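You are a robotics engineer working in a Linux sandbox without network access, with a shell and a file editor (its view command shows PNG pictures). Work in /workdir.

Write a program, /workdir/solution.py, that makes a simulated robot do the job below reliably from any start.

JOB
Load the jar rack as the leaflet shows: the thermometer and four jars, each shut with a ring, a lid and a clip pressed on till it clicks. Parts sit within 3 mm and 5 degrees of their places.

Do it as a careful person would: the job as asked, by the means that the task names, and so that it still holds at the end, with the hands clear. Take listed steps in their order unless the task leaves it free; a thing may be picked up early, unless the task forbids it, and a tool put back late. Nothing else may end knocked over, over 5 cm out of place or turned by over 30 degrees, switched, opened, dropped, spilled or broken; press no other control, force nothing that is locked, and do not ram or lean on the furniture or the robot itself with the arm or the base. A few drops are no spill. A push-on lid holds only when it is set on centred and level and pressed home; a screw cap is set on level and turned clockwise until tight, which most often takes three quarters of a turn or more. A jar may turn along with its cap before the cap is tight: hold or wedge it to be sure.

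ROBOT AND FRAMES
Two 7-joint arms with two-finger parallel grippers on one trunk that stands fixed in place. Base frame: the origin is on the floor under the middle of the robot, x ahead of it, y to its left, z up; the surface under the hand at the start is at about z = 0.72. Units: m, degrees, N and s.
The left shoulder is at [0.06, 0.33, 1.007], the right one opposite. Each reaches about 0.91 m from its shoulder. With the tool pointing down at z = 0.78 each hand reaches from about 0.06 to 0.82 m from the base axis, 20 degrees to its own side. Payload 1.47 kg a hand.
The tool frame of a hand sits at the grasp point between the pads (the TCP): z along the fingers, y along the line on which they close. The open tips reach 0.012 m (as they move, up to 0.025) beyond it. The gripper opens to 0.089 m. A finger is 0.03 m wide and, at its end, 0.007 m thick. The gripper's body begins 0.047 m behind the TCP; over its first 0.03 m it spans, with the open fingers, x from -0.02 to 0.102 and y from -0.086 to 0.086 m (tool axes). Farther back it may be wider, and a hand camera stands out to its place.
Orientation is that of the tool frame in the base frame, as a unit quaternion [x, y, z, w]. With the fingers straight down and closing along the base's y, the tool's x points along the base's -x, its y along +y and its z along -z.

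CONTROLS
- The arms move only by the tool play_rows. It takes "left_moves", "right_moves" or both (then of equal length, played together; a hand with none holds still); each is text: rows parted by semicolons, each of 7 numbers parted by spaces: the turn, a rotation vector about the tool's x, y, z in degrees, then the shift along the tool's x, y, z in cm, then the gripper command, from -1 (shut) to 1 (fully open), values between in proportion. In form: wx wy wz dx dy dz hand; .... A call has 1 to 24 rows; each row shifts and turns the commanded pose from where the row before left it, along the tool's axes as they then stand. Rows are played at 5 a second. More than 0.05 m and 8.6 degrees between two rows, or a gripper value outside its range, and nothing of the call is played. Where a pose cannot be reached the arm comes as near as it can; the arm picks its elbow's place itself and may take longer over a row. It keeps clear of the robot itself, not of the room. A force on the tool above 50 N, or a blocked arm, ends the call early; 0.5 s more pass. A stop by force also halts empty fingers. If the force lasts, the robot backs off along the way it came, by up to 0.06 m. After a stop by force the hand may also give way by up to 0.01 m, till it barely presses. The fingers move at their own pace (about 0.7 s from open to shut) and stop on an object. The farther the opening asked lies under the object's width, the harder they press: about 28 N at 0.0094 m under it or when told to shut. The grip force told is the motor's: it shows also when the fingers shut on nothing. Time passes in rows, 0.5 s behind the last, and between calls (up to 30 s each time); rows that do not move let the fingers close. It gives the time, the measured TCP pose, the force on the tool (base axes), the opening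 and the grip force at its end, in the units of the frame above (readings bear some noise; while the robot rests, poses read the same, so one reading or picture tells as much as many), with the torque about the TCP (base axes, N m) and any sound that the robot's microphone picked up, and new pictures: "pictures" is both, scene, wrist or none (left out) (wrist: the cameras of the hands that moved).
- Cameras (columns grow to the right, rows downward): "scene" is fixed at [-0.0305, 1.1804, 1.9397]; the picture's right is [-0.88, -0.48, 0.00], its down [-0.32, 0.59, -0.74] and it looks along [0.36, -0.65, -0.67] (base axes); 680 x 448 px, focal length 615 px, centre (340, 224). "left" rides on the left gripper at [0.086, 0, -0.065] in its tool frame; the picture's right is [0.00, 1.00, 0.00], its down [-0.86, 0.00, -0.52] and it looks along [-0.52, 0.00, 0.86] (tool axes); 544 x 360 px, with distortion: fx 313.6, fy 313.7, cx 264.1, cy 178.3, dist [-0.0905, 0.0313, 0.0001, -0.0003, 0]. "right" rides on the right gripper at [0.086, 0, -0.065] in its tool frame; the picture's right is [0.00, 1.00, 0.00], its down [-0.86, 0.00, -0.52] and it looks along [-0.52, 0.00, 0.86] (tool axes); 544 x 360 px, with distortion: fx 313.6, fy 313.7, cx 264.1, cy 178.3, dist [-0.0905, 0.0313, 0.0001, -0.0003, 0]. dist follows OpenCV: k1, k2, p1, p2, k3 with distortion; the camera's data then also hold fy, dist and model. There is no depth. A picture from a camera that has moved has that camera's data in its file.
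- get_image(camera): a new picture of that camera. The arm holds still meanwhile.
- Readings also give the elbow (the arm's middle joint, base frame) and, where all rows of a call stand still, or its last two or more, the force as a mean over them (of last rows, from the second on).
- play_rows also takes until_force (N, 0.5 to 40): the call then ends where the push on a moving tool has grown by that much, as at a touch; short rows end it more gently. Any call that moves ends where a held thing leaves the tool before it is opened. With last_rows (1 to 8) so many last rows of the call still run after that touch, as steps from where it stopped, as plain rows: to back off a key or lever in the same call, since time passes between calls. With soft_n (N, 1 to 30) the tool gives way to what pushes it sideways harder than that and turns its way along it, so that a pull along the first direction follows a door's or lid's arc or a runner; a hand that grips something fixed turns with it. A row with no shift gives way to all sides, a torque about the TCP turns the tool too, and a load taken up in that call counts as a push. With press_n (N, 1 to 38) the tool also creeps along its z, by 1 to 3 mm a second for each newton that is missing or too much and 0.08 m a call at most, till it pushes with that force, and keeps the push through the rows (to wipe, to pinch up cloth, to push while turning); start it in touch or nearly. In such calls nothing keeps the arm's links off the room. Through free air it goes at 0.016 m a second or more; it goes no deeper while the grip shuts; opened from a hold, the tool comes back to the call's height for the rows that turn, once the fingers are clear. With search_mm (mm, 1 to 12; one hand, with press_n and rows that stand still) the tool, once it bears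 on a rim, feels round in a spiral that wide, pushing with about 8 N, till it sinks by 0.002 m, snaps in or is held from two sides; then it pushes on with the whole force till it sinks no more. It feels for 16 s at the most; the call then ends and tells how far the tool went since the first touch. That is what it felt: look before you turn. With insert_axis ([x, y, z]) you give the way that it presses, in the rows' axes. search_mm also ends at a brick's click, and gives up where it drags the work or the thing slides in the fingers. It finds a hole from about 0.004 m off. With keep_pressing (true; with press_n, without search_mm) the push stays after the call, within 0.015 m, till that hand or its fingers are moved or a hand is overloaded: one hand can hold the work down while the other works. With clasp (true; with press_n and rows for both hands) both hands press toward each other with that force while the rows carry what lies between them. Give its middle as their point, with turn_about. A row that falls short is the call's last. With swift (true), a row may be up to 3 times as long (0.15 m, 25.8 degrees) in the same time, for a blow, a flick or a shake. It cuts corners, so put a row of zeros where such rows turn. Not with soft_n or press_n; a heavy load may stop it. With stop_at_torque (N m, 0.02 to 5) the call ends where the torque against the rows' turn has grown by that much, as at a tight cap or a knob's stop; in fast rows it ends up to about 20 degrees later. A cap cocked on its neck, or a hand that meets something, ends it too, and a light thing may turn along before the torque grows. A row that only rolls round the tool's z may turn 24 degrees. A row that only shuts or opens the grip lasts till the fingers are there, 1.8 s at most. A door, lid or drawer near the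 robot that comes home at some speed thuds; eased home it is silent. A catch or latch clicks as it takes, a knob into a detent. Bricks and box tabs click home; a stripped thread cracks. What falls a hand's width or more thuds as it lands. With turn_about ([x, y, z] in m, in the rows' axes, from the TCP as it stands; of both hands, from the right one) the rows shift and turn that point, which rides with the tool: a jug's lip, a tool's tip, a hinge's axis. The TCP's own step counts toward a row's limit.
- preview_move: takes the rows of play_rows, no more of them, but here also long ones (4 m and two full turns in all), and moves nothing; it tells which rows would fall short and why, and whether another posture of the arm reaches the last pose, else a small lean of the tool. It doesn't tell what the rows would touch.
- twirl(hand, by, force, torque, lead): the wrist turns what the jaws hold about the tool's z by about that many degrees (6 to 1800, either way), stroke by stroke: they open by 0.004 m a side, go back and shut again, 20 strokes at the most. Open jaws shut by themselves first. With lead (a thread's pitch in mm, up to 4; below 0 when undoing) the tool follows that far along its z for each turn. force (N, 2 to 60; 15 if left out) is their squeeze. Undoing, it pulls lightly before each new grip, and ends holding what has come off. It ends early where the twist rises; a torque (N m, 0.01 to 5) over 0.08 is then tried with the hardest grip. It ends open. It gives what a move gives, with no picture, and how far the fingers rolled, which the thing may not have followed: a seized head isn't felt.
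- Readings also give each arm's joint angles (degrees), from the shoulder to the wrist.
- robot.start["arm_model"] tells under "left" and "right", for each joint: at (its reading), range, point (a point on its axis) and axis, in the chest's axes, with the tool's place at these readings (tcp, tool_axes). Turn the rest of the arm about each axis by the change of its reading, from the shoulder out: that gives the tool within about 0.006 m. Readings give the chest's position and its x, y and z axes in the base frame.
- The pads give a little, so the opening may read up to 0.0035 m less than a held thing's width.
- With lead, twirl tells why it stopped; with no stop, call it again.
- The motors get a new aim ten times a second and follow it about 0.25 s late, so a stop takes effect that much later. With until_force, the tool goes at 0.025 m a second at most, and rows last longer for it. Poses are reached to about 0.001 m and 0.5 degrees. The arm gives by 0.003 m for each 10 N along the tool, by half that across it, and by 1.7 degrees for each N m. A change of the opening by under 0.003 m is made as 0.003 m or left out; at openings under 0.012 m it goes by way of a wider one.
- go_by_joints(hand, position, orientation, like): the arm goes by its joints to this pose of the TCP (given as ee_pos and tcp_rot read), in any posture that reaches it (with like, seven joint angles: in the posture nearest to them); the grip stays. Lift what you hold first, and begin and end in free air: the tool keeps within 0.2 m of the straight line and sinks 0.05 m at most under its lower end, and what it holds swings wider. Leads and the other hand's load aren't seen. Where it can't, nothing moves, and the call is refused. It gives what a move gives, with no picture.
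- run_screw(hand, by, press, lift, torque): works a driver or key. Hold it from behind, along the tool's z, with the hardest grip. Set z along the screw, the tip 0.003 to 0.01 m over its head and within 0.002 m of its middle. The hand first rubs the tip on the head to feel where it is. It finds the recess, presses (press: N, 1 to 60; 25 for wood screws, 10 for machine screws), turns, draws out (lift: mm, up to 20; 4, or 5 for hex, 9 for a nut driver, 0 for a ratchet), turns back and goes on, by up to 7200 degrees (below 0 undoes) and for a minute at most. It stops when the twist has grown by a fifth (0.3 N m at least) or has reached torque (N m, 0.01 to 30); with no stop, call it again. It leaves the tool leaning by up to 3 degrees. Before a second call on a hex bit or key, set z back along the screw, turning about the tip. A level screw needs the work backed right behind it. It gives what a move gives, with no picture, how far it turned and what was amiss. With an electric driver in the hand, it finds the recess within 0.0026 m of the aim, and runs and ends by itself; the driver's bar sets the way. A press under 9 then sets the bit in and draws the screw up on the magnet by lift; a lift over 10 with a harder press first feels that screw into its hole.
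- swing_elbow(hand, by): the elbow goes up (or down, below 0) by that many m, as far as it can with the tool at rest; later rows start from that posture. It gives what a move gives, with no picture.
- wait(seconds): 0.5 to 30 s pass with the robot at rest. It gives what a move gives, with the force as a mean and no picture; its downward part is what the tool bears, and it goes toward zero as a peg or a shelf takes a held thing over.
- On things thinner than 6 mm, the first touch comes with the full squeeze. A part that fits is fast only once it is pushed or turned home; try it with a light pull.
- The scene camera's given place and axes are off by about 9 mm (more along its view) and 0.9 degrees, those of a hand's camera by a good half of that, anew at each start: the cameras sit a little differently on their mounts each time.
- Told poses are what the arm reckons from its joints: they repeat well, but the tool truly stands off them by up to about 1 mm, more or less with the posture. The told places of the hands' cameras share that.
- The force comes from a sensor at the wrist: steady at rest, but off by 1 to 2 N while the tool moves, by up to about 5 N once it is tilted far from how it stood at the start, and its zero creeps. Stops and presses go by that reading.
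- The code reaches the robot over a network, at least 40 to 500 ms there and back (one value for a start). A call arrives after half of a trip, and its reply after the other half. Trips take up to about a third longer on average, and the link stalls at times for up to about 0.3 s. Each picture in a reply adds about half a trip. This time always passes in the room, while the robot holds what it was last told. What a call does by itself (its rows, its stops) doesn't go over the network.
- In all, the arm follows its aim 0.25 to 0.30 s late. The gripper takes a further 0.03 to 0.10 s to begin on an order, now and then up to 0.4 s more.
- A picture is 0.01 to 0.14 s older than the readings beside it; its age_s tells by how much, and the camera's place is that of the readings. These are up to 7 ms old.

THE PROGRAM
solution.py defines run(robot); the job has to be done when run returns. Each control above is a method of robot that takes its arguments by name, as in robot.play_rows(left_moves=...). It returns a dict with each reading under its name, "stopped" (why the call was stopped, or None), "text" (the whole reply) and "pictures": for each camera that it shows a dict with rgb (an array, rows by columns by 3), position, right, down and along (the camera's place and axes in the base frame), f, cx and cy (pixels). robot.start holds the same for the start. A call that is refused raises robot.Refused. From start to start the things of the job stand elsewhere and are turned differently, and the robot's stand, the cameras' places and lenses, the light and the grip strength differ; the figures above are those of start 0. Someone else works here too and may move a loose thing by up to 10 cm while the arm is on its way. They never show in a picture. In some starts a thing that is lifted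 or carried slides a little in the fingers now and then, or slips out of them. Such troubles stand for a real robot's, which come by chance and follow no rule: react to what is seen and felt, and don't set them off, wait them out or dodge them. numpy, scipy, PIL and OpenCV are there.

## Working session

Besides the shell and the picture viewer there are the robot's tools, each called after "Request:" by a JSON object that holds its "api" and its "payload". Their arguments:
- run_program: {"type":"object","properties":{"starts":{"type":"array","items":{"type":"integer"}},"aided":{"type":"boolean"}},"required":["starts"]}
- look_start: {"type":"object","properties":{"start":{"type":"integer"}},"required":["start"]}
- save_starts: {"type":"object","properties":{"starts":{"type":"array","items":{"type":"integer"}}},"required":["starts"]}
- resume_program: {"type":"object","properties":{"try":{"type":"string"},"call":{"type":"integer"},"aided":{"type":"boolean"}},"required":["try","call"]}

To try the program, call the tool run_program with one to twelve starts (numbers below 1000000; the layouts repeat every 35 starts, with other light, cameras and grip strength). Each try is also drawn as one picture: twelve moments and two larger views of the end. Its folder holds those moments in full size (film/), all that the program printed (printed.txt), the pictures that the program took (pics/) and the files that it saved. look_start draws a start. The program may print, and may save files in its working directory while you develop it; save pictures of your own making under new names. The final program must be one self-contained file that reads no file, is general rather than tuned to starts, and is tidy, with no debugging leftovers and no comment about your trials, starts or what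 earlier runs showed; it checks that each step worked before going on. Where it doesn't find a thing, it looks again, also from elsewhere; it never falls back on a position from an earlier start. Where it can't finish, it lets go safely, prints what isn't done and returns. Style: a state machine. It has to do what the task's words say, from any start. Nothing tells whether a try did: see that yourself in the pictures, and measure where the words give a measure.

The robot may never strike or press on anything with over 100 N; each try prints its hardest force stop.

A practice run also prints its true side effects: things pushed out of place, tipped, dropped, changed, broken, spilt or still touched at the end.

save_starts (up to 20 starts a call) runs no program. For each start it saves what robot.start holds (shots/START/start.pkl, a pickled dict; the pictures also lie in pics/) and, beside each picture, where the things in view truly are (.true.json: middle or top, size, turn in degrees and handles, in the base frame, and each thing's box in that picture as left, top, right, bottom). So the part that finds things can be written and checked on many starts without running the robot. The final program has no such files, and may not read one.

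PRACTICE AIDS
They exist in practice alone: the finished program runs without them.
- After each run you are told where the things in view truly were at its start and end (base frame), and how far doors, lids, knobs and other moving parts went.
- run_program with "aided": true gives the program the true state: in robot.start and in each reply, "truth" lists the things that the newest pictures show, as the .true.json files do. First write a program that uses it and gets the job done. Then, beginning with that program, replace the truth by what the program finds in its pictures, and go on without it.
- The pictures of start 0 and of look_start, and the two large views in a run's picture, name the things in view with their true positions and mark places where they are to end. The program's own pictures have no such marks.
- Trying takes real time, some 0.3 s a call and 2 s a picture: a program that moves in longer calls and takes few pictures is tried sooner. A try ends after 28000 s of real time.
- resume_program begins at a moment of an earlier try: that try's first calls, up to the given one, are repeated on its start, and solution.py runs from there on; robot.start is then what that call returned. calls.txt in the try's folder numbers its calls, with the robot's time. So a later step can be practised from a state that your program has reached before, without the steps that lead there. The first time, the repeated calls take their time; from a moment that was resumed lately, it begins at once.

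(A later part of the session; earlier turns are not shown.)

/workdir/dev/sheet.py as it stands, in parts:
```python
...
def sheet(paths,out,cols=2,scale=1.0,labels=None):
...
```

Request:
{"api": "run_program", "payload": {"starts": [35,42,36], "aided": true}}

```text
start 35: the program ran to its end; ended at 123 s after 66 calls; force stops 0; side effects: none; picture: runs/014_start35/film.png
truly, at the start (base frame, m): jar rack middle [0.65, -0.006, 0.751], turned -94.0 degrees; cherry jar middle [0.623, 0.398, 0.769], turned -139.0 degrees; rubber sealing ring middle [0.537, 0.375, 0.74], turned -90.0 degrees; glass jar lid middle [0.577, -0.172, 0.737], turned -90.0 degrees; cherry jar middle [0.622, 0.28, 0.769], turned -90.0 degrees; rubber sealing ring middle [0.537, 0.312, 0.74], turned -90.0 degrees; glass jar lid middle [0.577, -0.257, 0.737], turned -90.0 degrees; cherry jar middle [0.707, 0.337, 0.769], turned 170.0 degrees; rubber sealing ring middle [0.537, 0.249, 0.74], turned -90.0 degrees; glass jar lid middle [0.667, -0.172, 0.737], turned -90.0 degrees; cherry jar middle [0.707, 0.254, 0.769], turned -111.0 degrees; rubber sealing ring middle [0.537, 0.186, 0.74], turned -90.0 degrees; glass jar lid middle [0.667, -0.257, 0.737], turned -90.0 degrees; preserving thermometer middle [0.692, 0.19, 0.798], turned -90.0 degrees; spring clip middle [0.513, -0.31, 0.735], turned -145.0 degrees; spring clip middle [0.759, -0.351, 0.733], turned 88.0 degrees
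truly, at the end (base frame, m): jar rack middle [0.65, -0.006, 0.751], turned -94.0 degrees; cherry jar middle [0.623, 0.398, 0.769], turned -139.0 degrees; rubber sealing ring middle [0.537, 0.375, 0.74], turned -90.0 degrees; glass jar lid middle [0.577, -0.172, 0.737], turned -90.0 degrees; cherry jar middle [0.622, 0.28, 0.769], turned -90.0 degrees; rubber sealing ring middle [0.537, 0.312, 0.74], turned -90.0 degrees; glass jar lid middle [0.577, -0.257, 0.737], turned -90.0 degrees; cherry jar middle [0.707, 0.337, 0.769], turned 170.0 degrees; rubber sealing ring middle [0.537, 0.249, 0.74], turned -90.0 degrees; glass jar lid middle [0.667, -0.172, 0.737], turned -90.0 degrees; cherry jar middle [0.707, 0.254, 0.769], turned -111.0 degrees; rubber sealing ring middle [0.537, 0.186, 0.74], turned -90.0 degrees; glass jar lid middle [0.667, -0.257, 0.737], turned -90.0 degrees; preserving thermometer middle [0.692, 0.19, 0.798], turned -90.0 degrees; spring clip middle [0.513, -0.31, 0.735], turned -145.0 degrees; spring clip middle [0.759, -0.351, 0.733], turned 88.0 degrees

start 42: the program ran to its end; ended at 112 s after 65 calls; force stops 0; side effects: none; picture: runs/014_start42/film.png
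truly, at the start (base frame, m): jar rack middle [0.748, -0.057, 0.751], turned -87.0 degrees; cherry jar middle [0.682, -0.451, 0.769], turned 44.0 degrees; rubber sealing ring middle [0.763, -0.425, 0.74], turned 90.0 degrees; glass jar lid middle [0.723, 0.122, 0.737], turned 90.0 degrees; cherry jar middle [0.683, -0.288, 0.769], turned -45.0 degrees; rubber sealing ring middle [0.763, -0.362, 0.74], turned 90.0 degrees; glass jar lid middle [0.723, 0.207, 0.737], turned 90.0 degrees; cherry jar middle [0.593, -0.415, 0.769], turned 90.0 degrees; rubber sealing ring middle [0.763, -0.299, 0.74], turned 90.0 degrees; glass jar lid middle [0.633, 0.122, 0.737], turned 90.0 degrees; cherry jar middle [0.554, -0.332, 0.769], turned 113.0 degrees; rubber sealing ring middle [0.763, -0.236, 0.74], turned 90.0 degrees; glass jar lid middle [0.542, 0.269, 0.736], turned 3.0 degrees; preserving thermometer middle [0.608, -0.24, 0.798], turned 90.0 degrees; spring clip middle [0.819, 0.28, 0.732], turned -90.0 degrees; spring clip middle [0.653, 0.202, 0.735], turned 77.0 degrees
truly, at the end (base frame, m): jar rack middle [0.748, -0.057, 0.751], turned -87.0 degrees; cherry jar middle [0.682, -0.451, 0.769], turned 44.0 degrees; rubber sealing ring middle [0.763, -0.425, 0.74], turned 90.0 degrees; glass jar lid middle [0.723, 0.122, 0.737], turned 90.0 degrees; cherry jar middle [0.683, -0.288, 0.769], turned -45.0 degrees; rubber sealing ring middle [0.763, -0.362, 0.74], turned 90.0 degrees; glass jar lid middle [0.723, 0.207, 0.737], turned 90.0 degrees; cherry jar middle [0.593, -0.415, 0.769], turned 90.0 degrees; rubber sealing ring middle [0.763, -0.299, 0.74], turned 90.0 degrees; glass jar lid middle [0.633, 0.122, 0.737], turned 90.0 degrees; cherry jar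 middle [0.554, -0.332, 0.769], turned 113.0 degrees; rubber sealing ring middle [0.763, -0.236, 0.74], turned 90.0 degrees; glass jar lid middle [0.542, 0.269, 0.736], turned 3.0 degrees; preserving thermometer middle [0.608, -0.24, 0.798], turned 90.0 degrees; spring clip middle [0.819, 0.28, 0.732], turned -90.0 degrees; spring clip middle [0.653, 0.202, 0.735], turned 77.0 degrees

start 36: the program ran to its end; ended at 123 s after 67 calls; force stops 0; side effects: none; picture: runs/014_start36/film.png
truly, at the start (base frame, m): jar rack middle [0.603, 0.063, 0.751], turned -7.0 degrees; cherry jar middle [0.622, 0.415, 0.769], turned -90.0 degrees; rubber sealing ring middle [0.537, 0.425, 0.74], turned -90.0 degrees; glass jar lid middle [0.575, -0.123, 0.737], turned -89.0 degrees; cherry jar middle [0.622, 0.33, 0.769], turned -90.0 degrees; rubber sealing ring middle [0.537, 0.362, 0.74], turned -90.0 degrees; glass jar lid middle [0.502, -0.185, 0.737], turned -62.0 degrees; cherry jar middle [0.732, 0.453, 0.769], turned -142.0 degrees; rubber sealing ring middle [0.537, 0.299, 0.74], turned -90.0 degrees; glass jar lid middle [0.735, -0.119, 0.737], turned 106.0 degrees; cherry jar middle [0.815, 0.33, 0.746], turned -76.0 degrees; rubber sealing ring middle [0.537, 0.236, 0.74], turned -90.0 degrees; glass jar lid middle [0.766, -0.264, 0.734], turned -8.0 degrees; preserving thermometer middle [0.692, 0.24, 0.798], turned -90.0 degrees; spring clip middle [0.489, -0.27, 0.733], turned -36.0 degrees; spring clip middle [0.6, -0.295, 0.753], turned -89.0 degrees
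truly, at the end (base frame, m): jar rack middle [0.603, 0.063, 0.751], turned -7.0 degrees; cherry jar middle [0.622, 0.415, 0.769], turned -90.0 degrees; rubber sealing ring middle [0.537, 0.425, 0.74], turned -90.0 degrees; glass jar lid middle [0.575, -0.123, 0.737], turned -89.0 degrees; cherry jar middle [0.622, 0.33, 0.769], turned -90.0 degrees; rubber sealing ring middle [0.537, 0.362, 0.74], turned -90.0 degrees; glass jar lid middle [0.502, -0.185, 0.737], turned -62.0 degrees; cherry jar middle [0.732, 0.453, 0.769], turned -142.0 degrees; rubber sealing ring middle [0.537, 0.299, 0.74], turned -90.0 degrees; glass jar lid middle [0.735, -0.119, 0.737], turned 106.0 degrees; cherry jar middle [0.815, 0.33, 0.746], turned -76.0 degrees; rubber sealing ring middle [0.537, 0.236, 0.74], turned -90.0 degrees; glass jar lid middle [0.766, -0.264, 0.734], turned -8.0 degrees; preserving thermometer middle [0.692, 0.24, 0.798], turned -90.0 degrees; spring clip middle [0.489, -0.27, 0.733], turned -36.0 degrees; spring clip middle [0.6, -0.295, 0.753], turned -89.0 degrees
```

```bash
cd /workdir && ls runs/014_start42; cat runs/014_start42/log.txt runs/014_start35/log.txt
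```

```text
calls.txt
data.pkl
film
film.png
log.txt
pics
printed.txt
solution.py
right park t 6 [-42. -25.   0. 119.  -0.  86.  -2.] [-42. -25.   0. 119.   0.  86.  -2.] [ 0.1 -0.1 -0.3] []
left high t 10 [  2. -36.  -1. 146.   8.  28.  -4.] [  2. -36.  -2. 146.   7.  28.  -4.] [ 0.1  0.3 -0.1] []
left high t 12 [-1. 16.  0. 81.  6. 61. -0.] [ 1. 16. -3. 81.  7. 61. -1.] [ 0.7 -0.1 -0.3] []
left high t 15 [ 27.   5.  -0. 103. -14.  40.  19.] [ 20.   4.   7. 104. -15.  40.  20.] [-0.7 -0.2 -0.5] []
left rack t 18 [ 29.  30.  -0. 106.  -0.   1.   0.] [ 23.  30.   5. 105. -15.   2.  12.] [-0.1  0.3  0.2] []
left rack t 26 [ 24.  48.   2.  60.  19.  55. -76.] [  7.  52.  34.  61. -11.  53. -63.] [-0.2 -0.1 -0.1] []
left rack t 31 [ 35.  48.  -2.  60. -19.  55.  76.] [ 37.  48.  -7.  60. -14.  54.  74.] [0.5 0.1 0.1] []
left low t 33 [ 36.  19.  -3. 115. -51.  34.  94.] [ 51.  19. -20. 116. -44.  30.  90.] [-0.6 -0.2 -0.1] []
left low t 36 [ 28.  16.  -6. 126. -22.   3.  24.] [ 24.  16.  -2. 126. -28.   4.  28.] [-0.6 -0.3 -0.4] []
left low t 38 [ 28.  39. -10.  97. -40.  11.  59.] [ 35.  40. -18.  98. -25.   8.  48.] [-0.6  0.1 -0.6] []
left low t 41 [ 18.  35.  -7. 100. -52.  20.  84.] [ 39.  39. -31. 103. -20.  12.  64.] [-0.1 -0.2 -0.6] []
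left low t 43 [ 28.  24.  -3. 104. -41.  54. 112.] [ 58.  29. -38. 106. -22.  46. 100.] [-0.6 -0.  -0.3] []
left low t 50 [ 12.   7.   3. 134.  57.   8. -71.] [ 10.   7.   4. 134.  55.   8. -70.] [-1.  -0.1 -0.6] []
left low t 55 [ -0.  -1.   0. 141. -64.  17.  89.] [ 21.  -0. -21. 141. -64.  17.  89.] [ 0.   0.2 -0.7] []
left low t 62 [ -17.   15.    2.  118.   49.   39. -103.] [ -16.   15.    1.  118.   50.   39. -103.] [-0.3 -1.  -0.5] []
left low t 66 [ -8.  32.   6. 113.   4.  -3.  -9.] [  2.  33.  -1. 109.  45.  -1. -44.] [-0.5 -0.4 -0.5] []
left park t 70 [-41. -25.   0. 119.  -0.  86.  -1.] [-42. -25.   0. 119.   0.  86.  -2.] [-0.5 -0.3 -0.1] []
right high t 72 [  2. -36.  -1. 146.   8.  28.  -4.] [  2. -36.  -1. 146.   8.  28.  -4.] [-0.7  0.7  0.2] []
right high t 75 [-1. 16.  0. 81.  6. 61. -1.] [ 1. 16. -2. 80.  7. 62. -1.] [ 0.1 -0.4  0.5] []
right high t 78 [ 27.   4.  -0. 103. -14.  40.  19.] [ 20.   4.   7. 103. -15.  40.  20.] [-0.5 -0.3 -0.4] []
right rack t 80 [ 22.  22.  -0. 118.  -0.  -3.   0.] [ 18.  22.   2. 118. -10.  -4.   8.] [0.4 0.6 0.6] []
right rack t 86 [ 27.  35.  -2.  81. -21.  47.  80.] [ 42.  37. -22.  82.  -5.  45.  71.] [-0.5  0.4  0.4] []
right rack t 92 [ 16.  35.   2.  81.  21.  47. -80.] [  2.  37.  22.  81.   5.  45. -71.] [ 0.2 -0.1  0.6] []
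right low t 95 [  9.  -1.  -0. 138.  30.  11. -40.] [ -8.  -1.  17. 138.  32.  11. -41.] [-0.2 -0.4 -0.5] []
right low t 98 [ 12.  25.  -5. 107. -39.  20.  62.] [ 25.  26. -20. 108. -25.  17.  52.] [ 0.4 -0.2  0.2] []
right low t 104 [-16.  29.   6. 102.  43.  21. -69.] [-41.  33.  33. 105.  10.  16. -46.] [-0.4  0.7  0.1] []
right low t 108 [-12.  -7.   2. 143. -39.  15.  56.] [-12.  -7.   2. 143. -40.  15.  56.] [-0.2  0.1  0.6] []
right park t 112 [-42. -25.   0. 119.  -0.  86.  -2.] [-42. -25.   0. 119.   0.  86.  -2.] [-0.1 -0.2 -0.6] []
right park t 6 [-42. -25.   0. 119.  -0.  86.  -2.] [-42. -25.   0. 119.   0.  86.  -2.] [-0.4 -0.1 -0.2] []
left high t 10 [  2. -36.  -1. 146.   8.  28.  -4.] [  2. -36.  -2. 146.   8.  28.  -5.] [-0.1  0.5  0. ] []
left high t 13 [-1. 16.  0. 81.  6. 61. -1.] [ 1. 16. -2. 81.  7. 61. -1.] [ 0.2  0.1 -0.1] []
left high t 16 [ 27.   5.  -0. 103. -14.  40.  19.] [ 20.   5.   7. 103. -16.  40.  20.] [ 0.  -0.9 -0. ] []
left rack t 18 [ 30.  13.  -0. 132.   0.  -8.   0.] [ 30.  13.  -2. 132. -11.  -8.  10.] [-0.8 -1.4 -0.1] []
left rack t 25 [ 24.  23.   2. 100.  25.  41. -84.] [  0.  26.  30. 100.   7.  38. -73.] [-0.1 -0.2  0.1] []
left rack t 31 [ 35.  23.  -2. 100. -25.  41.  84.] [ 42.  24. -10. 100. -20.  40.  81.] [ 0.1 -0.1  0.7] []
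left low t 33 [ 20.  -3.   1. 141. -59.  25.  93.] [ 42.  -4. -21. 141. -61.  26.  94.] [-0.4 -0.3  0.3] []
left low t 37 [  5.  25.   5. 111.  20.  11. -31.] [  2.  25.   7. 111.  16.  10. -27.] [0.  0.1 0.3] []
left low t 40 [  2.  26.  -7. 109. -31.  11.  47.] [ 25.  30. -29. 110.   9.   8.  16.] [ 0.4 -1.1  0.4] []
left low t 44 [-11.  -6.  -1. 144.  59.  25. -94.] [ -8.  -6.  -4. 144.  59.  25. -94.] [-0.8 -1.   0.3] []
left park t 49 [-42. -25.   0. 119.  -0.  86.  -2.] [-41. -25.  -0. 119.   0.  86.  -2.] [ 0.   0.  -0.3] []
right high t 51 [  2. -36.  -1. 146.   8.  28.  -5.] [  2. -36.  -1. 145.   8.  28.  -4.] [0.1 0.2 0.1] []
right high t 54 [-1. 16.  0. 81.  6. 61. -1.] [ 1. 16. -2. 81.  7. 61. -1.] [-0.   0.1  0.1] []
right high t 56 [ 27.   5.  -0. 103. -14.  40.  19.] [ 19.   5.   7. 103. -16.  40.  20.] [-0.2 -0.2 -0.8] []
right rack t 58 [ 29.  12.  -0. 133.   0.  -9.   0.] [ 28.  12.  -1. 133. -10.  -8.   9.] [0.3 0.4 0.1] []
right rack t 65 [ 34.  22.  -2. 101. -25.  41.  84.] [ 52.  23. -22. 102. -14.  38.  77.] [-0.5 -0.7  0.5] []
right rack t 70 [ 23.  22.   2. 101.  25.  41. -84.] [  9.  23.  19. 102.  16.  39. -78.] [-0.5  0.  -0.2] []
right low t 74 [ 28.   4.  11. 154.  49. -18. -33.] [-17.   9.  59. 150.  67. -22. -52.] [-0.5  0.2  0. ] []
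right low t 80 [ 30.  22.  -4. 117. -60.  26.  99.] [ 58.  26. -35. 120. -40.  17.  86.] [-0.  -0.4 -0.4] []
right low t 82 [ 26.  37. -13. 102. -35.   5.  52.] [ 27.  37. -15. 103. -33.   5.  50.] [-0.7 -1.2 -0. ] []
right low t 87 [ -7.  33.  13. 106.  44.   6. -66.] [-32.  40.  34. 108. -29.   4.  -9.] [-0.3  0.4  0.5] []
right low t 92 [  -6.   20.    3.  119.   54.   34. -108.] [-66.  44.  66. 122. -22.  22. -56.] [-0.4 -0.1  0.3] []
right low t 98 [ 16.  -5.   1. 150. -75.  24. 115.] [-25.  -6.  41. 151. -71.  20. 112.] [-0.2 -0.2  0.5] []
right low t 106 [ -16.   -5.   -1.  151.   75.   24. -115.] [  -8.   -5.   -8.  151.   75.   23. -114.] [-0.3 -0.2  0.6] []
right low t 114 [  1.  17.  -4. 123. -61.  24. 102.] [ 27.  20. -32. 125. -47.  18.  93.] [-0.2 -0.3  0.8] []
right low t 118 [-18.  33.  12. 111.  12.  -2. -22.] [-25.  35.  16. 110. -23.  -1.   7.] [0.3 0.4 0.6] []
right park t 123 [-42. -25.   0. 119.  -0.  86.  -2.] [-42. -25.   0. 119.  -0.  86.  -1.] [-0.4 -0.2  0.2] []
```

```bash
cd /workdir && cat > dev/data.py <<'E'
import pickle,glob,cv2,numpy as np
def load(s):
    f=sorted(glob.glob(f'/workdir/runs/*_start{s}/data.pkl'))[-1]
    d=pickle.load(open(f,'rb'))
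    for v in d['views']: v['pic']['rgb']=cv2.imdecode(v['pic']['rgb'],1)
    return d
E
python - <<'E'
import sys; sys.path.insert(0,'dev')
from data import *; from sheet import sheet
d=load(36)
sheet([v['pic']['rgb'][...,::-1] for v in d['views']],'out/a.png',5,0.7,[f"{i} {v['side'][0]} {v['tag']}" for i,v in enumerate(d['views'])])
E
```

```text
(no output)
```

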